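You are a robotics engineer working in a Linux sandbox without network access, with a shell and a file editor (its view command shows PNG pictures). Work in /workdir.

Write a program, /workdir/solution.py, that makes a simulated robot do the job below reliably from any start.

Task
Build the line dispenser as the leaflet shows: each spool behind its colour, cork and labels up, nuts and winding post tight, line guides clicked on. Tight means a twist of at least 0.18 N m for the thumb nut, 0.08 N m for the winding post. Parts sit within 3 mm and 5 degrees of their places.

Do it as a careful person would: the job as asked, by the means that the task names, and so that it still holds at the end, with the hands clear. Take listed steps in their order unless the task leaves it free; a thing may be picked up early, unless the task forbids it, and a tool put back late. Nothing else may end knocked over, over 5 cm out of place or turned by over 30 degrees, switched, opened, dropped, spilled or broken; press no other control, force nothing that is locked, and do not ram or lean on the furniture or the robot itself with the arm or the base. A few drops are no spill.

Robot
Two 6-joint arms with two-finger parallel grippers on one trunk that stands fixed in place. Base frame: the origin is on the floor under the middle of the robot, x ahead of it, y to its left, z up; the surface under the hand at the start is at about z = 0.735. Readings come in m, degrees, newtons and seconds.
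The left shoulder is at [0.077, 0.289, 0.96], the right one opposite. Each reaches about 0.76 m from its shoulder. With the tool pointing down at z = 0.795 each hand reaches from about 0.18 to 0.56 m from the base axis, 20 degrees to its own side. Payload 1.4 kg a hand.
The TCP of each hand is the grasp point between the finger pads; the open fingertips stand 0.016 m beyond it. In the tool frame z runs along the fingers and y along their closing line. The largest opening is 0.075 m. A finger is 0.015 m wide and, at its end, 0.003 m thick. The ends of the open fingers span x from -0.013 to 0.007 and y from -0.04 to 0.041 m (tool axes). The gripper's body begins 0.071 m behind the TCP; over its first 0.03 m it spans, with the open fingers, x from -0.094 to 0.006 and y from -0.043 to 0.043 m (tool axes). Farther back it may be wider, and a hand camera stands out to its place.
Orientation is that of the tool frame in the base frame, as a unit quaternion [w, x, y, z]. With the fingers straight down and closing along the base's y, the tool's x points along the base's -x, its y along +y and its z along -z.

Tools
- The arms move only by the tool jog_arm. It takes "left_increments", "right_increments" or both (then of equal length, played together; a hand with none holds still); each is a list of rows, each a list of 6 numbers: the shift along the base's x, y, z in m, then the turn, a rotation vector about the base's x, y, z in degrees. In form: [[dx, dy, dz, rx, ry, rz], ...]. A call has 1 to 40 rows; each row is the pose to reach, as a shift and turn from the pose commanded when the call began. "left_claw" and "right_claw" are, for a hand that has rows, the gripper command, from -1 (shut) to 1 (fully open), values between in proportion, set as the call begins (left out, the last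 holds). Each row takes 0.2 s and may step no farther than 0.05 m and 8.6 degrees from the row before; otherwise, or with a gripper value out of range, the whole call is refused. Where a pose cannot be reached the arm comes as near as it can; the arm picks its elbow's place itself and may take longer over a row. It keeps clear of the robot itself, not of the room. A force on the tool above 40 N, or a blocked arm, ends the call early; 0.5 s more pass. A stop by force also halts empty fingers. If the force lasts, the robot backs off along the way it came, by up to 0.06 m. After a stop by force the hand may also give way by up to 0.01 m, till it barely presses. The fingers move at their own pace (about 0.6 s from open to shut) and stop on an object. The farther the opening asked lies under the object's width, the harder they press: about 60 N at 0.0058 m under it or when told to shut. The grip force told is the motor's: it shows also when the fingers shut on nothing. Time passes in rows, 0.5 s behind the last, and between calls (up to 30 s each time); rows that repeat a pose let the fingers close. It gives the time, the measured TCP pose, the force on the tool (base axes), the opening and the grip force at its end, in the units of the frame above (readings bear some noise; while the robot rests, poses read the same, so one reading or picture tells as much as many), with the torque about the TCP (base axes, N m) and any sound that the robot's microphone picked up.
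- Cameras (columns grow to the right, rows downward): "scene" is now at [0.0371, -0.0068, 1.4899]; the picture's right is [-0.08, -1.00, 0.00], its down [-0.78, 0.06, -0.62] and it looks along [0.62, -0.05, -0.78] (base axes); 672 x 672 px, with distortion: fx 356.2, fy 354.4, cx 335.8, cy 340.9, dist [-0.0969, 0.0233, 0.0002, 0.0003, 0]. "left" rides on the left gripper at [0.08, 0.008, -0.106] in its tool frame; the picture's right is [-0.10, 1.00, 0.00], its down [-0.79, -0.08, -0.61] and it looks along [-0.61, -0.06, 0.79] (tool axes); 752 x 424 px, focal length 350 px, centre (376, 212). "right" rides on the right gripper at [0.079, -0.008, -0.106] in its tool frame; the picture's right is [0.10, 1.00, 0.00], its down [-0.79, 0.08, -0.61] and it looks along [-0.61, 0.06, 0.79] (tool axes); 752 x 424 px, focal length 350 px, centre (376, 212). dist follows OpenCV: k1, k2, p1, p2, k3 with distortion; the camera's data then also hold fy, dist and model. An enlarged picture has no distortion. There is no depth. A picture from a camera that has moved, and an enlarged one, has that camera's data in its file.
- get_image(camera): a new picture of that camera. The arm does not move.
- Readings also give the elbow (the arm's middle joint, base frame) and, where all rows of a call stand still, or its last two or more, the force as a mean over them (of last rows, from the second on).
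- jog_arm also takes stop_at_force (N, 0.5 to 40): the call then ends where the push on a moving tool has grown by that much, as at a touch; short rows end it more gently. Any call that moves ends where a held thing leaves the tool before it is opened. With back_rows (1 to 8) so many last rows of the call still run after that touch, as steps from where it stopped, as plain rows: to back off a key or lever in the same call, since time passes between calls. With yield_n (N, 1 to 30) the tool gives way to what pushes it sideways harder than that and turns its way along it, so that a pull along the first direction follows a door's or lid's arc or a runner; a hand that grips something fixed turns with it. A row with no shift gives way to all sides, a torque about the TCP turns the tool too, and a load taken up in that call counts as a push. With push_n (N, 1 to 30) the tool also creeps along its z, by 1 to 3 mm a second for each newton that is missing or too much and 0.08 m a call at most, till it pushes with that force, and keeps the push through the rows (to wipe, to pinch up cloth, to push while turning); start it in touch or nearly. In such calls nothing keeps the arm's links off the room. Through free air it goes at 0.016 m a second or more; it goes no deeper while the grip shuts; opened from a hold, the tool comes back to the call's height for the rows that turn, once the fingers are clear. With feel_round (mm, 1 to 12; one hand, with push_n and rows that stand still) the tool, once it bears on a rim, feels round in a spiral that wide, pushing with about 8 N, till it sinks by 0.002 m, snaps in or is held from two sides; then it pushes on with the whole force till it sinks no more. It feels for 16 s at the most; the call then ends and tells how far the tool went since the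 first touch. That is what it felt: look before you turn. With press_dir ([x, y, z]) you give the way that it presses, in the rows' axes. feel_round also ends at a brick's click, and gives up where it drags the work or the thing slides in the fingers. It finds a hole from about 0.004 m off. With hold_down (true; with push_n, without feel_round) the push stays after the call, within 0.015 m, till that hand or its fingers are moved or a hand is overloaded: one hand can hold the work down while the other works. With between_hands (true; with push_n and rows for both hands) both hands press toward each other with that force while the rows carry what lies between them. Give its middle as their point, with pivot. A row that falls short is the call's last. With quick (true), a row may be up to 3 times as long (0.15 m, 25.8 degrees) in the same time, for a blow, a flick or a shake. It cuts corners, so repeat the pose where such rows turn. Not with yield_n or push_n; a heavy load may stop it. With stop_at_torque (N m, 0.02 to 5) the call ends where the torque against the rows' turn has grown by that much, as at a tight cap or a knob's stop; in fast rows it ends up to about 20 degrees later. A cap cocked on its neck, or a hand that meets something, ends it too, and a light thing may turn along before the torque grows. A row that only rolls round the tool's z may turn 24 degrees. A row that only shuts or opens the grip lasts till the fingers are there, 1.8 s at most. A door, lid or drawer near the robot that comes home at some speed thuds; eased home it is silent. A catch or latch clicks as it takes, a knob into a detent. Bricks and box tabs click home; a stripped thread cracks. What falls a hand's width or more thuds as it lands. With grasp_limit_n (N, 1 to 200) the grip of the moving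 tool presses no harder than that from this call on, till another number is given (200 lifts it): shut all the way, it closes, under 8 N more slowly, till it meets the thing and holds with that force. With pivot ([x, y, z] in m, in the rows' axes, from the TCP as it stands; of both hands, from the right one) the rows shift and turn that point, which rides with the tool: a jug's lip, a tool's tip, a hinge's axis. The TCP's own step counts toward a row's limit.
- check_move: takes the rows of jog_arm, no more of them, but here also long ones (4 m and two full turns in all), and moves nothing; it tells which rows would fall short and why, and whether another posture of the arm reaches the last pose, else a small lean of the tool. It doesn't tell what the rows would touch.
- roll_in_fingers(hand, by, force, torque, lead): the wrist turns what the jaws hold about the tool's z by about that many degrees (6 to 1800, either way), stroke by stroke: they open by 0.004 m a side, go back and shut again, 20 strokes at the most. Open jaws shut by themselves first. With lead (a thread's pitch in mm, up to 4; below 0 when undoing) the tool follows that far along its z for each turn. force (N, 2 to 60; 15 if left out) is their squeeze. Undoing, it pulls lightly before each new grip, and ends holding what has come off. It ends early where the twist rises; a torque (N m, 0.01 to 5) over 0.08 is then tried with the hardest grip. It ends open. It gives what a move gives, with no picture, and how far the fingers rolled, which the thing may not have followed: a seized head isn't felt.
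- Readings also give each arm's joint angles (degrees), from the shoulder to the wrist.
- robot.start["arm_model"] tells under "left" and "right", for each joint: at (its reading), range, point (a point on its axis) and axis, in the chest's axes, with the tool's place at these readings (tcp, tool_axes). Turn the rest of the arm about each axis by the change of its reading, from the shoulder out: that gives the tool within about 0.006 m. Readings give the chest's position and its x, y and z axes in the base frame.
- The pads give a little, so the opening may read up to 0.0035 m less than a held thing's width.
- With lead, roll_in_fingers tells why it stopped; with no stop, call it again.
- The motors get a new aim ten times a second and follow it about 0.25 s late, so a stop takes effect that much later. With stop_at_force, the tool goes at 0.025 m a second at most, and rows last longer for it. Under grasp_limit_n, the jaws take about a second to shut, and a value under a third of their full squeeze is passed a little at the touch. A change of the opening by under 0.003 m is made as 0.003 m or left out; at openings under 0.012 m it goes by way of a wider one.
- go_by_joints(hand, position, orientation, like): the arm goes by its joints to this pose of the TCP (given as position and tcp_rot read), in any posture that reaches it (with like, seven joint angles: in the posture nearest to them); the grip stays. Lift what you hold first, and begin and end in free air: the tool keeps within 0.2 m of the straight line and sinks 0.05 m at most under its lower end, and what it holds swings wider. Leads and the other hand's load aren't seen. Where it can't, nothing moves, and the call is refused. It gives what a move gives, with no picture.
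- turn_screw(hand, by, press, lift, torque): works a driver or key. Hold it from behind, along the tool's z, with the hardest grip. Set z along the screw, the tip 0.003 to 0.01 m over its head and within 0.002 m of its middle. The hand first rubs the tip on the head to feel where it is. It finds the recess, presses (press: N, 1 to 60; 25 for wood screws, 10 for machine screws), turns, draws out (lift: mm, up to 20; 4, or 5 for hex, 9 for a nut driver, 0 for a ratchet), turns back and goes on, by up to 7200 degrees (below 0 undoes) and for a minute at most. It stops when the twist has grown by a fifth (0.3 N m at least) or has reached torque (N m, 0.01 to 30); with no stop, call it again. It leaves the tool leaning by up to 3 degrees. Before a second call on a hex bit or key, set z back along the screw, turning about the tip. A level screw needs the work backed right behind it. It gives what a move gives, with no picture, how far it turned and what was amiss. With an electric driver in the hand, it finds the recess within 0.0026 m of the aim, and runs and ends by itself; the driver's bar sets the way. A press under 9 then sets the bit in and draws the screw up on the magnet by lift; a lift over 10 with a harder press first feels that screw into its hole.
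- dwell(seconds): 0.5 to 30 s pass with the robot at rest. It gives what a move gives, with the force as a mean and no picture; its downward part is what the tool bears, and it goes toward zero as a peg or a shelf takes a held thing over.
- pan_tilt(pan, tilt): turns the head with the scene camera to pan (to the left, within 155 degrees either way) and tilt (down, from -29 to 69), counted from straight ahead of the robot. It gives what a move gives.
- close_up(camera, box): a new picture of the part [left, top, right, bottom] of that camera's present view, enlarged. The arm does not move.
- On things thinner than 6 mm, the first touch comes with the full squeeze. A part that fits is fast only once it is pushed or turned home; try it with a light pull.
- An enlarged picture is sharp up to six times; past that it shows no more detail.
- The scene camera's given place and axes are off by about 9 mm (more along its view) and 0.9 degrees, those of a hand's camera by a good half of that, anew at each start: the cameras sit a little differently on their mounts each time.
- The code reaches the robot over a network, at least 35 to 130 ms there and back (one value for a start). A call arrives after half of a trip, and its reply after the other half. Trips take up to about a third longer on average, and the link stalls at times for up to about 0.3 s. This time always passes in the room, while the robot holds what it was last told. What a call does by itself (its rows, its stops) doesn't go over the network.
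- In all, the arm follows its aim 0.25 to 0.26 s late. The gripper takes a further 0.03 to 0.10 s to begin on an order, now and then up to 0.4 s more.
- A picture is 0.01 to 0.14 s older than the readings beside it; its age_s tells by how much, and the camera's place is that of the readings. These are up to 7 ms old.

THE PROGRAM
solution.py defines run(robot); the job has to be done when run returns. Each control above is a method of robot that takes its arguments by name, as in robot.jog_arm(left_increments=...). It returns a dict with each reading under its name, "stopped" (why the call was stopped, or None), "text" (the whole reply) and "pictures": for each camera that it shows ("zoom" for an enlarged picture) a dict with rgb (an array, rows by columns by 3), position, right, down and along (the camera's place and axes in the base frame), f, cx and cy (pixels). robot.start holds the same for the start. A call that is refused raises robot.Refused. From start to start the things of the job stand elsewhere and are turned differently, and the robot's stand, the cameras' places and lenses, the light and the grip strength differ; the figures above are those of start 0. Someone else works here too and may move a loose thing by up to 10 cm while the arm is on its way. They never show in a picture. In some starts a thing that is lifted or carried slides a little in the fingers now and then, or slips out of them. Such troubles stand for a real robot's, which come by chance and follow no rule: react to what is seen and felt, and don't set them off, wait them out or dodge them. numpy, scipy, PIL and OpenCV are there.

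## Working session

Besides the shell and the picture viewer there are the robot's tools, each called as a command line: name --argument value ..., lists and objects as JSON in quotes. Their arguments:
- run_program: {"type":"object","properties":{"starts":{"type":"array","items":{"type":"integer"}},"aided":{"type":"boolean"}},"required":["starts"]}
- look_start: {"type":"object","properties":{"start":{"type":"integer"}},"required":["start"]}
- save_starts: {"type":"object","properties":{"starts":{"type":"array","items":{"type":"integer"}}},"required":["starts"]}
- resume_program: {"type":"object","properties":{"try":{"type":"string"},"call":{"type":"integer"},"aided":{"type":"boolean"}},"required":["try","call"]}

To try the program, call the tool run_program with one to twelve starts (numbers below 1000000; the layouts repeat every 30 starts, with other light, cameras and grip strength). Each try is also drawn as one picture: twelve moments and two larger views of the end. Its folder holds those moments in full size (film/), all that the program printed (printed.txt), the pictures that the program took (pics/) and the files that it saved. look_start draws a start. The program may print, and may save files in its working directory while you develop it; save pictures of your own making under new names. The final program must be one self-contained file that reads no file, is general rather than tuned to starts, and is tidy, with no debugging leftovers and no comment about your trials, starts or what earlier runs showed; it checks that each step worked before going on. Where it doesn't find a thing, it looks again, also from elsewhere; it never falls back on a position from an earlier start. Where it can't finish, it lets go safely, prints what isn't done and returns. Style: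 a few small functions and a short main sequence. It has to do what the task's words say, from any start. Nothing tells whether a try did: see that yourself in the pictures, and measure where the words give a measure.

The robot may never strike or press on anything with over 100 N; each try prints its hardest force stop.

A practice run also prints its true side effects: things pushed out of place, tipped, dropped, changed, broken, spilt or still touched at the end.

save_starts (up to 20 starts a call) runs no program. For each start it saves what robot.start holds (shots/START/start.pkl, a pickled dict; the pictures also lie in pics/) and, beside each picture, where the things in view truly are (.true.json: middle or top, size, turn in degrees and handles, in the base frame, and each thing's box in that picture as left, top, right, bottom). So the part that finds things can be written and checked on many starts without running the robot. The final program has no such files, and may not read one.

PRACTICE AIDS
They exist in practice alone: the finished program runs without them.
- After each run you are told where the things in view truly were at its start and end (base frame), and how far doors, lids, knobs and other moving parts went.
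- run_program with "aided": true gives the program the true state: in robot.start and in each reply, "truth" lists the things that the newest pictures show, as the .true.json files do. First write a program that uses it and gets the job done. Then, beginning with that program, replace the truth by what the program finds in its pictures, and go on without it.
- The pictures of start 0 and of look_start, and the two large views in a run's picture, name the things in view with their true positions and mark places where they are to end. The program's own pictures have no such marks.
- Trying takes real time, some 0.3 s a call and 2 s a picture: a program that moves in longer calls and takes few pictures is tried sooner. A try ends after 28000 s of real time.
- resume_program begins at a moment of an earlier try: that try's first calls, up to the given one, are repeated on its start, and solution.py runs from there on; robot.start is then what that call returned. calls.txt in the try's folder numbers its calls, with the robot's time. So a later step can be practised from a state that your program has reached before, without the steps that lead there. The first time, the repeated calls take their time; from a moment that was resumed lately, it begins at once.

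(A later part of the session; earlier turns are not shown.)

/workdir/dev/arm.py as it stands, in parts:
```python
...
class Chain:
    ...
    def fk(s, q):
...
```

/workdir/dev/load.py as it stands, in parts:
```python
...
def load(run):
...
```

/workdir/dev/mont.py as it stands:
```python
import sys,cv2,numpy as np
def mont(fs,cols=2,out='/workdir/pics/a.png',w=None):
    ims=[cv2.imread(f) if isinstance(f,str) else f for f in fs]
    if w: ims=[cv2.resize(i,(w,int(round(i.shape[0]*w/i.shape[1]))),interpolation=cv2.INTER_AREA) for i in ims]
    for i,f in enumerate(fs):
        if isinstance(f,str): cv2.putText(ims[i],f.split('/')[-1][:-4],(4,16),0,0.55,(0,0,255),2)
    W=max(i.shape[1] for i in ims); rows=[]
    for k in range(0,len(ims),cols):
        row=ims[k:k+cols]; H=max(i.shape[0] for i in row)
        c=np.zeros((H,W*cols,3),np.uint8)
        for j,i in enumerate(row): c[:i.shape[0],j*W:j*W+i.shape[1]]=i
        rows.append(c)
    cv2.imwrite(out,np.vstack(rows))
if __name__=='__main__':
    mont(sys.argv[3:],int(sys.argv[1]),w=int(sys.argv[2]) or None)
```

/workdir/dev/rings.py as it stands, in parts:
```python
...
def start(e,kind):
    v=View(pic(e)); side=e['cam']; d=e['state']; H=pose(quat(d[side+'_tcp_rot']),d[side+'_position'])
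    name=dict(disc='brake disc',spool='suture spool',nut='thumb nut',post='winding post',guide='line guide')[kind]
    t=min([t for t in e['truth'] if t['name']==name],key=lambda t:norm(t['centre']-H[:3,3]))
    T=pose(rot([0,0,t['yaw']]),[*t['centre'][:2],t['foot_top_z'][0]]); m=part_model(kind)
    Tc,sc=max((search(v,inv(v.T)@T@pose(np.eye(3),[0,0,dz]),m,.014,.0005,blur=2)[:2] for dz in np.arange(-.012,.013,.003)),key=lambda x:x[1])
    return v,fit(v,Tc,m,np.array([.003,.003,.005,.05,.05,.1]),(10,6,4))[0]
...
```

run_program --starts '[32,64,95,128,162,194,231,263,296,328]' --aided true

```text
start 32: the program ran to its end; ended at 6 s after 5 calls; force stops 0; side effects: none; picture: runs/025_start32/film.png
truly, at the start (base frame, m): dispenser base middle [0.465, 0.144, 0.769], turned -178.0 degrees; brake disc middle [0.554, 0.426, 0.74], turned -81.0 degrees; suture spool middle [0.576, 0.32, 0.749], turned -113.0 degrees; brake disc middle [0.686, 0.123, 0.74], turned 43.0 degrees; suture spool middle [0.656, 0.376, 0.749], turned -85.0 degrees; brake disc middle [0.409, 0.259, 0.74], turned 73.0 degrees; suture spool middle [0.473, 0.36, 0.749], turned -48.0 degrees; thumb nut middle [0.61, -0.069, 0.747], turned -25.0 degrees; line guide middle [0.529, -0.032, 0.755], turned -107.0 degrees; thumb nut middle [0.581, -0.133, 0.747], turned -25.0 degrees; line guide middle [0.507, -0.079, 0.755], turned -127.0 degrees; thumb nut middle [0.552, -0.197, 0.747], turned -25.0 degrees; line guide middle [0.485, -0.127, 0.755], turned -110.0 degrees; winding post middle [0.469, -0.175, 0.77], turned -25.0 degrees
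truly, at the end (base frame, m): dispenser base middle [0.465, 0.144, 0.769], turned -178.0 degrees; brake disc middle [0.554, 0.426, 0.74], turned -81.0 degrees; suture spool middle [0.576, 0.32, 0.749], turned -113.0 degrees; brake disc middle [0.686, 0.123, 0.74], turned 43.0 degrees; suture spool middle [0.656, 0.376, 0.749], turned -85.0 degrees; brake disc middle [0.409, 0.259, 0.74], turned 73.0 degrees; suture spool middle [0.473, 0.36, 0.749], turned -48.0 degrees; thumb nut middle [0.61, -0.069, 0.747], turned -25.0 degrees; line guide middle [0.529, -0.032, 0.755], turned -107.0 degrees; thumb nut middle [0.581, -0.133, 0.747], turned -25.0 degrees; line guide middle [0.507, -0.079, 0.755], turned -127.0 degrees; thumb nut middle [0.552, -0.197, 0.747], turned -25.0 degrees; line guide middle [0.485, -0.127, 0.755], turned -110.0 degrees; winding post middle [0.469, -0.175, 0.77], turned -25.0 degrees; tissue box middle [0.257, -0.835, 0.886], turned 176.0 degrees

start 64: the program ran to its end; ended at 6 s after 5 calls; force stops 0; side effects: none; picture: runs/025_start64/film.png
truly, at the start (base frame, m): dispenser base middle [0.419, -0.213, 0.769], turned 168.0 degrees; brake disc middle [0.575, -0.007, 0.74], turned 76.0 degrees; suture spool middle [0.441, 0.031, 0.749], turned -108.0 degrees; brake disc middle [0.662, -0.21, 0.74], turned 61.0 degrees; suture spool middle [0.545, 0.103, 0.749], turned -102.0 degrees; brake disc middle [0.611, 0.223, 0.74], turned -91.0 degrees; suture spool middle [0.43, 0.124, 0.749], turned -51.0 degrees; thumb nut middle [0.478, -0.375, 0.747], turned 5.0 degrees; line guide middle [0.389, -0.383, 0.755], turned -77.0 degrees; thumb nut middle [0.485, -0.444, 0.747], turned 5.0 degrees;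 line guide middle [0.394, -0.435, 0.755], turned -97.0 degrees; thumb nut middle [0.491, -0.514, 0.747], turned 5.0 degrees; line guide middle [0.398, -0.486, 0.755], turned -80.0 degrees; winding post middle [0.408, -0.537, 0.77], turned 5.0 degrees; fittings tray middle [0.436, -0.454, 0.74], turned -85.0 degrees
truly, at the end (base frame, m): dispenser base middle [0.419, -0.213, 0.769], turned 168.0 degrees; brake disc middle [0.575, -0.007, 0.74], turned 76.0 degrees; suture spool middle [0.441, 0.031, 0.749], turned -108.0 degrees; brake disc middle [0.662, -0.21, 0.74], turned 61.0 degrees; suture spool middle [0.545, 0.103, 0.749], turned -102.0 degrees; brake disc middle [0.611, 0.223, 0.74], turned -91.0 degrees; suture spool middle [0.43, 0.124, 0.749], turned -51.0 degrees; thumb nut middle [0.478, -0.375, 0.747], turned 5.0 degrees; line guide middle [0.389, -0.383, 0.755], turned -77.0 degrees; thumb nut middle [0.485, -0.444, 0.747], turned 5.0 degrees; line guide middle [0.394, -0.435, 0.755], turned -97.0 degrees; thumb nut middle [0.491, -0.514, 0.747], turned 5.0 degrees; line guide middle [0.398, -0.486, 0.755], turned -80.0 degrees; winding post middle [0.408, -0.537, 0.77], turned 5.0 degrees; fittings tray middle [0.436, -0.454, 0.74], turned -85.0 degrees

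start 95: the program ran to its end; ended at 6 s after 5 calls; force stops 0; side effects: none; picture: runs/025_start95/film.png
truly, at the start (base frame, m): dispenser base middle [0.496, 0.098, 0.769], turned -8.0 degrees; brake disc middle [0.685, 0.177, 0.74], turned 51.0 degrees; suture spool middle [0.593, 0.314, 0.749], turned -95.0 degrees; brake disc middle [0.715, 0.035, 0.74], turned -137.0 degrees; suture spool middle [0.783, 0.314, 0.749], turned -57.0 degrees; brake disc middle [0.512, -0.09, 0.74], turned 43.0 degrees; suture spool middle [0.453, 0.234, 0.749], turned -75.0 degrees; thumb nut middle [0.575, -0.242, 0.747], turned 28.0 degrees; line guide middle [0.495, -0.285, 0.755], turned -54.0 degrees; thumb nut middle [0.608, -0.304, 0.747], turned 28.0 degrees; line guide middle [0.52, -0.331, 0.755], turned -74.0 degrees; thumb nut middle [0.641, -0.366, 0.747], turned 28.0 degrees; line guide middle [0.545, -0.376, 0.755], turned -57.0 degrees; winding post middle [0.573, -0.419, 0.77], turned 28.0 degrees; fittings tray middle [0.566, -0.332, 0.74], turned -62.0 degrees
truly, at the end (base frame, m): dispenser base middle [0.496, 0.098, 0.769], turned -8.0 degrees; brake disc middle [0.685, 0.177, 0.74], turned 51.0 degrees; suture spool middle [0.593, 0.314, 0.749], turned -95.0 degrees; brake disc middle [0.715, 0.035, 0.74], turned -137.0 degrees; suture spool middle [0.783, 0.314, 0.749], turned -57.0 degrees; brake disc middle [0.512, -0.09, 0.74], turned 43.0 degrees; suture spool middle [0.453, 0.234, 0.749], turned -75.0 degrees; thumb nut middle [0.575, -0.242, 0.747], turned 28.0 degrees; line guide middle [0.495, -0.285, 0.755], turned -54.0 degrees; thumb nut middle [0.608, -0.304, 0.747], turned 28.0 degrees; line guide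 middle [0.52, -0.331, 0.755], turned -74.0 degrees; thumb nut middle [0.641, -0.366, 0.747], turned 28.0 degrees; line guide middle [0.545, -0.376, 0.755], turned -57.0 degrees; winding post middle [0.573, -0.419, 0.77], turned 28.0 degrees

start 128: the program ran to its end; ended at 7 s after 5 calls; force stops 0; side effects: none; picture: runs/025_start128/film.png
truly, at the start (base frame, m): dispenser base middle [0.432, 0.21, 0.769], turned 177.0 degrees; brake disc middle [0.604, 0.089, 0.74], turned -38.0 degrees; suture spool middle [0.547, 0.394, 0.749], turned -105.0 degrees; brake disc middle [0.639, 0.279, 0.74], turned -108.0 degrees; suture spool middle [0.743, 0.362, 0.749], turned -72.0 degrees; brake disc middle [0.339, 0.443, 0.74], turned -89.0 degrees; suture spool middle [0.455, 0.449, 0.749], turned -48.0 degrees; thumb nut middle [0.508, -0.057, 0.747], turned 24.0 degrees; line guide middle [0.425, -0.093, 0.755], turned -58.0 degrees; thumb nut middle [0.536, -0.121, 0.747], turned 24.0 degrees; line guide middle [0.446, -0.141, 0.755], turned -78.0 degrees; thumb nut middle [0.564, -0.185, 0.747], turned 24.0 degrees; line guide middle [0.467, -0.188, 0.755], turned -61.0 degrees; winding post middle [0.492, -0.233, 0.77], turned 24.0 degrees; fittings tray middle [0.492, -0.145, 0.74], turned -66.0 degrees
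truly, at the end (base frame, m): dispenser base middle [0.432, 0.21, 0.769], turned 177.0 degrees; brake disc middle [0.604, 0.089, 0.74], turned -38.0 degrees; suture spool middle [0.547, 0.394, 0.749], turned -105.0 degrees; brake disc middle [0.639, 0.279, 0.74], turned -108.0 degrees; suture spool middle [0.743, 0.362, 0.749], turned -72.0 degrees; brake disc middle [0.339, 0.443, 0.74], turned -89.0 degrees; suture spool middle [0.455, 0.449, 0.749], turned -48.0 degrees; thumb nut middle [0.508, -0.057, 0.747], turned 24.0 degrees; line guide middle [0.425, -0.093, 0.755], turned -58.0 degrees; thumb nut middle [0.536, -0.121, 0.747], turned 24.0 degrees; line guide middle [0.446, -0.141, 0.755], turned -78.0 degrees; thumb nut middle [0.564, -0.185, 0.747], turned 24.0 degrees; line guide middle [0.467, -0.188, 0.755], turned -61.0 degrees; winding post middle [0.492, -0.233, 0.77], turned 24.0 degrees; tissue box middle [0.207, -0.885, 0.886], turned 176.0 degrees

start 162: the program ran to its end; ended at 6 s after 5 calls; force stops 0; side effects: none; picture: runs/025_start162/film.png
truly, at the start (base frame, m): dispenser base middle [0.373, 0.159, 0.769], turned -160.0 degrees; brake disc middle [0.636, 0.351, 0.74], turned 10.0 degrees; suture spool middle [0.475, 0.421, 0.749], turned -128.0 degrees; brake disc middle [0.586, 0.262, 0.74], turned 119.0 degrees; brake disc middle [0.711, 0.539, 0.74], turned -72.0 degrees; suture spool middle [0.435, 0.563, 0.749], turned -44.0 degrees; thumb nut middle [0.589, -0.096, 0.747], turned -21.0 degrees; line guide middle [0.505, -0.063, 0.755], turned -103.0 degrees; thumb nut middle [0.564, -0.161, 0.747], turned -21.0 degrees; line guide middle [0.486, -0.112, 0.755], turned -123.0 degrees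; thumb nut middle [0.538, -0.226, 0.747], turned -21.0 degrees; line guide middle [0.468, -0.16, 0.755], turned -106.0 degrees; winding post middle [0.454, -0.21, 0.77], turned -21.0 degrees; fittings tray middle [0.515, -0.148, 0.74], turned -111.0 degrees
truly, at the end (base frame, m): dispenser base middle [0.373, 0.159, 0.769], turned -160.0 degrees; brake disc middle [0.636, 0.351, 0.74], turned 10.0 degrees; suture spool middle [0.475, 0.421, 0.749], turned -128.0 degrees; brake disc middle [0.586, 0.262, 0.74], turned 119.0 degrees; suture spool middle [0.636, 0.488, 0.749], turned -114.0 degrees; brake disc middle [0.711, 0.539, 0.74], turned -72.0 degrees; suture spool middle [0.435, 0.563, 0.749], turned -44.0 degrees; thumb nut middle [0.589, -0.096, 0.747], turned -21.0 degrees; line guide middle [0.505, -0.063, 0.755], turned -103.0 degrees; thumb nut middle [0.564, -0.161, 0.747], turned -21.0 degrees; line guide middle [0.486, -0.112, 0.755], turned -123.0 degrees; thumb nut middle [0.538, -0.226, 0.747], turned -21.0 degrees; line guide middle [0.468, -0.16, 0.755], turned -106.0 degrees; winding post middle [0.454, -0.21, 0.77], turned -21.0 degrees; fittings tray middle [0.515, -0.148, 0.74], turned -111.0 degrees
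RESYNC stopped in row 8 (right hand): the arm was blocked (forearm on something outside); the commanded pose is now the measured one []

start 194: the program ran to its end; ended at 7 s after 5 calls; force stops 0; side effects: none; picture: runs/025_start194/film.png
truly, at the start (base frame, m): dispenser base middle [0.43, 0.138, 0.769], turned 9.0 degrees; suture spool middle [0.473, 0.38, 0.749], turned -177.0 degrees; brake disc middle [0.646, 0.195, 0.74], turned 82.0 degrees; suture spool middle [0.668, 0.539, 0.749], turned -82.0 degrees; brake disc middle [0.416, 0.284, 0.74], turned 96.0 degrees; suture spool middle [0.529, 0.519, 0.749], turned -38.0 degrees; thumb nut middle [0.591, -0.064, 0.747], turned -12.0 degrees; line guide middle [0.503, -0.045, 0.755], turned -94.0 degrees; thumb nut middle [0.577, -0.132, 0.747], turned -12.0 degrees; line guide middle [0.492, -0.096, 0.755], turned -114.0 degrees; thumb nut middle [0.562, -0.201, 0.747], turned -12.0 degrees; line guide middle [0.481, -0.147, 0.755], turned -97.0 degrees; winding post middle [0.476, -0.198, 0.77], turned -12.0 degrees; fittings tray middle [0.527, -0.127, 0.74], turned -102.0 degrees
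truly, at the end (base frame, m): dispenser base middle [0.43, 0.138, 0.769], turned 9.0 degrees; brake disc middle [0.563, 0.319, 0.74], turned 69.0 degrees; suture spool middle [0.473, 0.38, 0.749], turned -177.0 degrees; brake disc middle [0.646, 0.195, 0.74], turned 82.0 degrees; suture spool middle [0.668, 0.539, 0.749], turned -82.0 degrees; brake disc middle [0.416, 0.284, 0.74], turned 96.0 degrees; suture spool middle [0.529, 0.519, 0.749], turned -38.0 degrees; thumb nut middle [0.591, -0.064, 0.747], turned -12.0 degrees; line guide middle [0.503, -0.045, 0.755], turned -94.0 degrees; thumb nut middle [0.577, -0.132, 0.747], turned -12.0 degrees; line guide middle [0.492, -0.096, 0.755], turned -114.0 degrees; thumb nut middle [0.562, -0.201, 0.747], turned -12.0 degrees; line guide middle [0.481, -0.147, 0.755], turned -97.0 degrees; winding post middle [0.476, -0.198, 0.77], turned -12.0 degrees; fittings tray middle [0.527, -0.127, 0.74], turned -102.0 degrees
RESYNC stopped in row 8 (right hand): the arm was blocked (forearm on something outside); the commanded pose is now the measured one []

start 231: the program ran to its end; ended at 6 s after 5 calls; force stops 0; side effects: none; picture: runs/025_start231/film.png
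truly, at the start (base frame, m): dispenser base middle [0.529, 0.017, 0.769], turned 68.0 degrees; brake disc middle [0.612, 0.367, 0.74], turned 30.0 degrees; suture spool middle [0.59, 0.221, 0.749], turned -105.0 degrees; brake disc middle [0.522, 0.264, 0.74], turned 97.0 degrees; suture spool middle [0.693, 0.269, 0.749], turned -105.0 degrees; brake disc middle [0.685, -0.056, 0.74], turned 20.0 degrees; suture spool middle [0.446, 0.235, 0.749], turned -69.0 degrees; thumb nut middle [0.579, -0.283, 0.747], turned -9.0 degrees; line guide middle [0.49, -0.269, 0.755], turned -91.0 degrees; thumb nut middle [0.568, -0.353, 0.747], turned -9.0 degrees; line guide middle [0.482, -0.321, 0.755], turned -111.0 degrees; thumb nut middle [0.557, -0.422, 0.747], turned -9.0 degrees; line guide middle [0.474, -0.372, 0.755], turned -94.0 degrees; winding post middle [0.471, -0.423, 0.77], turned -9.0 degrees; fittings tray middle [0.518, -0.35, 0.74], turned -99.0 degrees
truly, at the end (base frame, m): dispenser base middle [0.529, 0.017, 0.769], turned 68.0 degrees; brake disc middle [0.612, 0.367, 0.74], turned 30.0 degrees; suture spool middle [0.59, 0.221, 0.749], turned -105.0 degrees; brake disc middle [0.522, 0.264, 0.74], turned 97.0 degrees; suture spool middle [0.693, 0.269, 0.749], turned -105.0 degrees; brake disc middle [0.685, -0.056, 0.74], turned 20.0 degrees; suture spool middle [0.446, 0.235, 0.749], turned -69.0 degrees; thumb nut middle [0.579, -0.283, 0.747], turned -9.0 degrees; line guide middle [0.49, -0.269, 0.755], turned -91.0 degrees; thumb nut middle [0.568, -0.353, 0.747], turned -9.0 degrees; line guide middle [0.482, -0.321, 0.755], turned -111.0 degrees; thumb nut middle [0.557, -0.422, 0.747], turned -9.0 degrees; line guide middle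 [0.474, -0.372, 0.755], turned -94.0 degrees; winding post middle [0.471, -0.423, 0.77], turned -9.0 degrees; fittings tray middle [0.518, -0.35, 0.74], turned -99.0 degrees

start 263: the program ran to its end; ended at 6 s after 5 calls; force stops 0; side effects: none; picture: runs/025_start263/film.png
truly, at the start (base frame, m): dispenser base middle [0.537, 0.064, 0.769], turned -26.0 degrees; brake disc middle [0.444, 0.487, 0.74], turned 15.0 degrees; suture spool middle [0.608, 0.312, 0.749], turned -100.0 degrees; brake disc middle [0.606, 0.431, 0.74], turned 72.0 degrees; suture spool middle [0.708, 0.408, 0.749], turned -61.0 degrees; brake disc middle [0.681, 0.328, 0.74], turned -66.0 degrees; suture spool middle [0.326, 0.413, 0.749], turned -52.0 degrees; thumb nut middle [0.485, -0.13, 0.747], turned 8.0 degrees; line guide middle [0.395, -0.142, 0.755], turned -74.0 degrees; thumb nut middle [0.494, -0.199, 0.747], turned 8.0 degrees; line guide middle [0.402, -0.193, 0.755], turned -94.0 degrees; thumb nut middle [0.503, -0.268, 0.747], turned 8.0 degrees; line guide middle [0.409, -0.245, 0.755], turned -77.0 degrees; winding post middle [0.421, -0.295, 0.77], turned 8.0 degrees; fittings tray middle [0.445, -0.211, 0.74], turned -82.0 degrees
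truly, at the end (base frame, m): dispenser base middle [0.537, 0.064, 0.769], turned -26.0 degrees; brake disc middle [0.444, 0.487, 0.74], turned 15.0 degrees; suture spool middle [0.608, 0.312, 0.749], turned -100.0 degrees; brake disc middle [0.606, 0.431, 0.74], turned 72.0 degrees; suture spool middle [0.708, 0.408, 0.749], turned -61.0 degrees; brake disc middle [0.681, 0.328, 0.74], turned -66.0 degrees; suture spool middle [0.326, 0.413, 0.749], turned -52.0 degrees; thumb nut middle [0.485, -0.13, 0.747], turned 8.0 degrees; line guide middle [0.395, -0.142, 0.755], turned -74.0 degrees; thumb nut middle [0.494, -0.199, 0.747], turned 8.0 degrees; line guide middle [0.402, -0.193, 0.755], turned -94.0 degrees; thumb nut middle [0.503, -0.268, 0.747], turned 8.0 degrees; line guide middle [0.409, -0.245, 0.755], turned -77.0 degrees; winding post middle [0.421, -0.295, 0.77], turned 8.0 degrees; tissue box middle [0.207, -0.885, 0.886], turned 176.0 degrees

start 296: the program ran to its end; ended at 8 s after 5 calls; force stops 0; side effects: none; picture: runs/025_start296/film.png
truly, at the start (base frame, m): dispenser base middle [0.487, 0.056, 0.769], turned -24.0 degrees; brake disc middle [0.42, 0.271, 0.74], turned 45.0 degrees; suture spool middle [0.588, 0.4, 0.749], turned -123.0 degrees; brake disc middle [0.685, 0.179, 0.74], turned -130.0 degrees; suture spool middle [0.731, 0.294, 0.749], turned -88.0 degrees; brake disc middle [0.706, 0.042, 0.74], turned 60.0 degrees; suture spool middle [0.406, 0.384, 0.749], turned -63.0 degrees; thumb nut middle [0.611, -0.212, 0.747], turned -20.0 degrees; line guide middle [0.526, -0.182, 0.755], turned -102.0 degrees; thumb nut middle [0.587, -0.278, 0.747], turned -20.0 degrees; line guide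 middle [0.508, -0.231, 0.755], turned -122.0 degrees; thumb nut middle [0.564, -0.344, 0.747], turned -20.0 degrees; line guide middle [0.491, -0.28, 0.755], turned -105.0 degrees; winding post middle [0.479, -0.33, 0.77], turned -20.0 degrees; fittings tray middle [0.538, -0.266, 0.74], turned -110.0 degrees
truly, at the end (base frame, m): dispenser base middle [0.487, 0.056, 0.769], turned -24.0 degrees; brake disc middle [0.42, 0.271, 0.74], turned 45.0 degrees; suture spool middle [0.588, 0.4, 0.749], turned -123.0 degrees; brake disc middle [0.685, 0.179, 0.74], turned -130.0 degrees; suture spool middle [0.731, 0.294, 0.749], turned -88.0 degrees; brake disc middle [0.706, 0.042, 0.74], turned 60.0 degrees; suture spool middle [0.406, 0.384, 0.749], turned -63.0 degrees; thumb nut middle [0.611, -0.212, 0.747], turned -20.0 degrees; line guide middle [0.526, -0.182, 0.755], turned -102.0 degrees; thumb nut middle [0.587, -0.278, 0.747], turned -20.0 degrees; line guide middle [0.508, -0.231, 0.755], turned -122.0 degrees; thumb nut middle [0.564, -0.344, 0.747], turned -20.0 degrees; line guide middle [0.491, -0.28, 0.755], turned -105.0 degrees; winding post middle [0.479, -0.33, 0.77], turned -20.0 degrees; tissue box middle [0.257, -0.935, 0.886], turned 176.0 degrees

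start 328: the program ran to its end; ended at 8 s after 5 calls; force stops 0; side effects: none; picture: runs/025_start328/film.png
truly, at the start (base frame, m): dispenser base middle [0.569, 0.096, 0.769], turned -103.0 degrees; brake disc middle [0.448, 0.428, 0.74], turned -136.0 degrees; suture spool middle [0.44, 0.309, 0.749], turned -121.0 degrees; brake disc middle [0.349, 0.059, 0.74], turned 115.0 degrees; suture spool middle [0.594, 0.475, 0.749], turned -88.0 degrees; brake disc middle [0.461, 0.498, 0.74], turned 55.0 degrees; suture spool middle [0.334, 0.308, 0.749], turned -40.0 degrees; thumb nut middle [0.505, -0.13, 0.747], turned 18.0 degrees; line guide middle [0.419, -0.157, 0.755], turned -64.0 degrees; thumb nut middle [0.526, -0.196, 0.747], turned 18.0 degrees; line guide middle [0.435, -0.207, 0.755], turned -84.0 degrees; thumb nut middle [0.548, -0.263, 0.747], turned 18.0 degrees; line guide middle [0.451, -0.256, 0.755], turned -67.0 degrees; winding post middle [0.472, -0.303, 0.77], turned 18.0 degrees; fittings tray middle [0.48, -0.217, 0.74], turned -72.0 degrees
truly, at the end (base frame, m): dispenser base middle [0.569, 0.096, 0.769], turned -103.0 degrees; brake disc middle [0.448, 0.428, 0.74], turned -136.0 degrees; suture spool middle [0.44, 0.309, 0.749], turned -121.0 degrees; brake disc middle [0.349, 0.059, 0.74], turned 115.0 degrees; suture spool middle [0.594, 0.475, 0.749], turned -88.0 degrees; brake disc middle [0.461, 0.498, 0.74], turned 55.0 degrees; suture spool middle [0.334, 0.308, 0.749], turned -40.0 degrees; thumb nut middle [0.505, -0.13, 0.747], turned 18.0 degrees; line guide middle [0.419, -0.157, 0.755], turned -64.0 degrees; thumb nut middle [0.526, -0.196, 0.747], turned 18.0 degrees; line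 guide middle [0.435, -0.207, 0.755], turned -84.0 degrees; thumb nut middle [0.548, -0.263, 0.747], turned 18.0 degrees; line guide middle [0.451, -0.256, 0.755], turned -67.0 degrees; winding post middle [0.472, -0.303, 0.77], turned 18.0 degrees; tissue box middle [0.207, -0.885, 0.886], turned 176.0 degrees
```

```bash
cd /workdir/runs; ls 025_start162/pics 025_start162/film | tr '\n' ' '; python ../dev/mont.py 3 560 025_start162/pics/000_scene.png 025_start162/pics/*zoom.png 025_start194/pics/000_scene.png 025_start32/pics/*zoom.png; python - <<'E'
import pickle
for s in(162,194,32):
    log=pickle.load(open(f'025_start{s}/log.pkl','rb'))
    for n,kw,r,t in log[:2]: print(s,n,r['right_position'],r['right_elbow'],r['right_joint angles'],r['right_wrist_force'])
E
```

```text
025_start162/film: 00_0s.png 01_0s.png 02_0s.png 03_6s.png 04_6s.png 05_6s.png 06_6s.png 07_6s.png 08_6s.png 09_6s.png 10_6s.png 11_6s.png  025_start162/pics: 000_left.json 000_left.png 000_right.json 000_right.png 000_scene.json 000_scene.png 005_zoom.json 005_zoom.png 006_zoom.json 006_zoom.png 162 start [0.2973, -0.3989, 0.9544] [0.1089, -0.3172, 1.2221] [-19.0, 7.0, 0.0, 103.3, 70.8, 90.8, -18.6] [-0.4, -1.5, 0.4]
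162 jog_arm [0.2794, -0.4275, 0.9594] [0.107, -0.3289, 1.2221] [-31.7, 7.7, 0.0, 101.4, 73.1, 85.4, -7.9] [2.7, 8.6, -0.2]
194 start [0.2914, -0.4117, 0.9561] [0.1069, -0.319, 1.2219] [-21.8, 6.6, 0.0, 103.2, 71.1, 90.6, -21.4] [0.8, 0.3, -0.1]
194 jog_arm [0.2784, -0.4275, 0.9602] [0.1061, -0.3281, 1.2221] [-31.6, 7.3, 0.0, 101.7, 73.1, 84.7, -12.0] [0.5, 4.7, 0.2]
32 start [0.2866, -0.428, 1.0104] [0.1051, -0.3209, 1.222] [-25.1, 6.5, 0.0, 90.9, 82.8, 90.5, -24.6] [-0.1, 0.1, -0.3]
32 jog_arm [0.1996, -0.5415, 0.9577] [0.0951, -0.3591, 1.2191] [-59.4, 10.6, 0.0, 97.9, 70.8, 90.6, -1.4] [0.2, 0.0, 0.9]
```

View /workdir/pics/a.png

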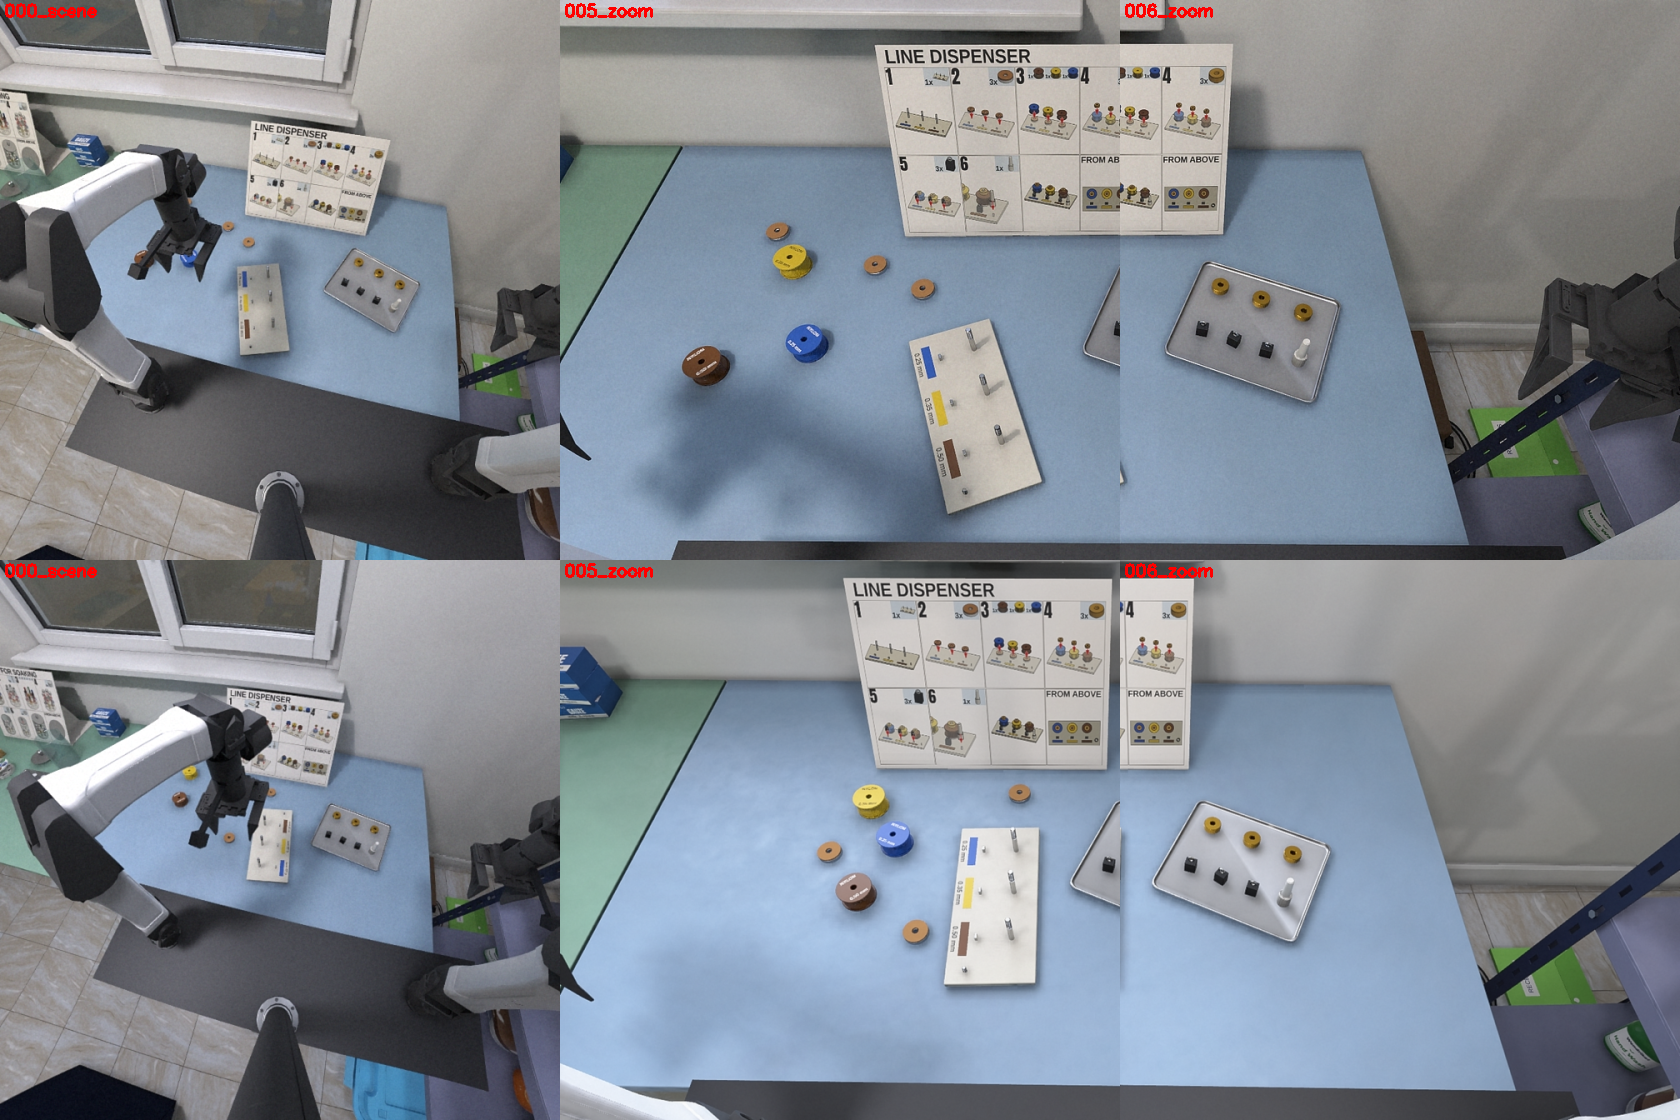

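```bash
cd /workdir; python - <<'E'
import pickle,json,numpy as np
for s in range(30):
    d=pickle.load(open(f'shots/{s}/start.pkl','rb')); T={}
    for c in ('scene','left','right'):
        for t in json.load(open(f'shots/{s}/pics/000_{c}.true.json'))['things']: T[t['name']]=t['centre'][:2]
    print(s,np.round(d['left_position'],2).tolist(),np.round(d['right_position'],2).tolist(),'post',T.get('winding post'),T.get('tissue box',''))
E
```

```text
0 [0.32, 0.11, 0.96] [0.25, -0.47, 0.96] post [0.485, -0.35] 
1 [0.37, 0.24, 0.96] [0.29, -0.42, 0.96] post [0.442, -0.322] 
2 [0.29, 0.56, 0.96] [0.29, -0.43, 0.96] post [0.469, -0.175] 
3 [0.28, 0.45, 0.95] [0.34, -0.2, 0.96] post [0.438, -0.462] 
4 [0.31, 0.35, 0.96] [0.26, -0.34, 1.0] post [0.408, -0.537] 
5 [0.27, 0.45, 0.96] [0.25, -0.48, 0.96] post [0.573, -0.419] 
6 [0.31, 0.11, 0.96] [0.31, -0.11, 0.96] post [0.345, -0.37] 
7 [0.24, 0.49, 1.01] [0.28, -0.43, 0.96] post [0.456, -0.276] 
8 [0.28, 0.27, 0.96] [0.3, -0.4, 0.96] post [0.492, -0.233] 
9 [0.3, 0.15, 1.02] [0.32, -0.09, 0.96] post [0.418, -0.372] 
10 [0.28, 0.44, 1.01] [0.24, -0.48, 1.0] post [0.489, -0.365] 
11 [0.28, 0.43, 0.95] [0.24, -0.49, 1.01] post [0.482, -0.458] 
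12 [0.3, 0.25, 0.99] [0.3, -0.4, 0.95] post [0.454, -0.21] 
13 [0.31, 0.37, 0.98] [0.21, -0.62, 0.96] post [0.413, -0.577] 
14 [0.33, 0.22, 0.96] [0.29, -0.41, 0.96] post [0.476, -0.198] 
15 [0.3, 0.54, 0.96] [0.28, -0.44, 0.96] post [0.484, -0.315] 
16 [0.25, 0.48, 0.99] [0.27, -0.45, 1.01] post [0.504, -0.383] 
17 [0.29, 0.16, 1.0] [0.27, -0.06, 0.96] post [0.354, -0.345] 
18 [0.3, 0.4, 0.96] [0.36, -0.31, 0.96] post [0.453, -0.544] 
19 [0.27, 0.45, 0.95] [0.26, -0.48, 0.96] post [0.469, -0.386] 
20 [0.26, 0.46, 0.96] [0.26, -0.46, 0.96] post [0.466, -0.296] 
21 [0.31, 0.1, 0.96] [0.25, -0.48, 0.98] post [0.471, -0.423] 
22 [0.22, 0.51, 0.96] [0.29, -0.41, 0.99] post [0.496, -0.258] 
23 [0.33, 0.22, 0.96] [0.29, -0.43, 1.01] post [0.421, -0.295] 
24 [0.27, 0.45, 0.99] [0.26, -0.47, 1.01] post [0.499, -0.432] 
25 [0.33, 0.21, 0.96] [0.29, -0.43, 0.96] post [0.544, -0.349] 
26 [0.35, 0.18, 0.96] [0.27, -0.45, 0.96] post [0.479, -0.33] 
27 [0.33, 0.22, 0.96] [0.28, -0.44, 0.96] post [0.494, -0.277] 
28 [0.26, 0.47, 0.95] [0.3, -0.15, 1.02] post [0.472, -0.303] 
29 [0.32, 0.09, 0.96] [0.33, -0.23, 0.96] post [0.374, -0.359] 
```

```bash
cd /workdir/dev; cat > k2.py <<'E'
exec(open('arm.py').read())
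import pickle
np.set_printoptions(precision=4)
for s,side in((0,'left'),(0,'right'),(20,'left'),(7,'right')):
    S=pickle.load(open(f'../shots/{s}/start.pkl','rb')); ch=Chain(S,side)
    p,R,J,P,A=ch.fk(np.array([0,0,90,90,90,0.]))
    print(side,'J2',P[1],'up',(P[2]-P[1])[[0,2]],'fore',(P[3]-P[2])[[0,2]],'j5',(P[4]-P[3])[2],'j6',(P[5]-P[3])[:2],'tcp',p-P[3],R[:,2],A[0],A[4],P[0])
E
python k2.py
```

```text
left J2 [0.08   0.3001 0.9599] up [0.    0.264] fore [0.2449 0.0599] j5 -0.07399544776021538 j6 [0. 0.] tcp [-0.0439 -0.     -0.2402] [ 0.0001 -0.0001 -1.    ] [ 0.  0. -1.] [1.     0.0001 0.0001] [0.06   0.3001 0.919 ]
right J2 [ 0.08   -0.2999  0.9599] up [0.0001 0.264 ] fore [0.2449 0.06  ] j5 -0.07398740594992081 j6 [0. 0.] tcp [-0.044   0.     -0.2403] [ 0.0001 -0.     -1.    ] [0. 0. 1.] [-1.     -0.     -0.0001] [ 0.06   -0.2999  0.919 ]
left J2 [0.0797 0.3001 0.96  ] up [-0.     0.264] fore [0.2451 0.06  ] j5 -0.0739603757478502 j6 [-0.  0.] tcp [-0.044  -0.     -0.2403] [ 0.0001 -0.     -1.    ] [ 0.  0. -1.] [ 1. -0.  0.] [0.0597 0.3001 0.9191]
right J2 [ 0.08   -0.2999  0.9601] up [-0.     0.264] fore [0.245 0.06 ] j5 -0.0740481049789421 j6 [0. 0.] tcp [-0.044  -0.     -0.2403] [ 0.0001 -0.     -1.    ] [0. 0. 1.] [-1.     -0.     -0.0001] [ 0.06   -0.3     0.9192]
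```

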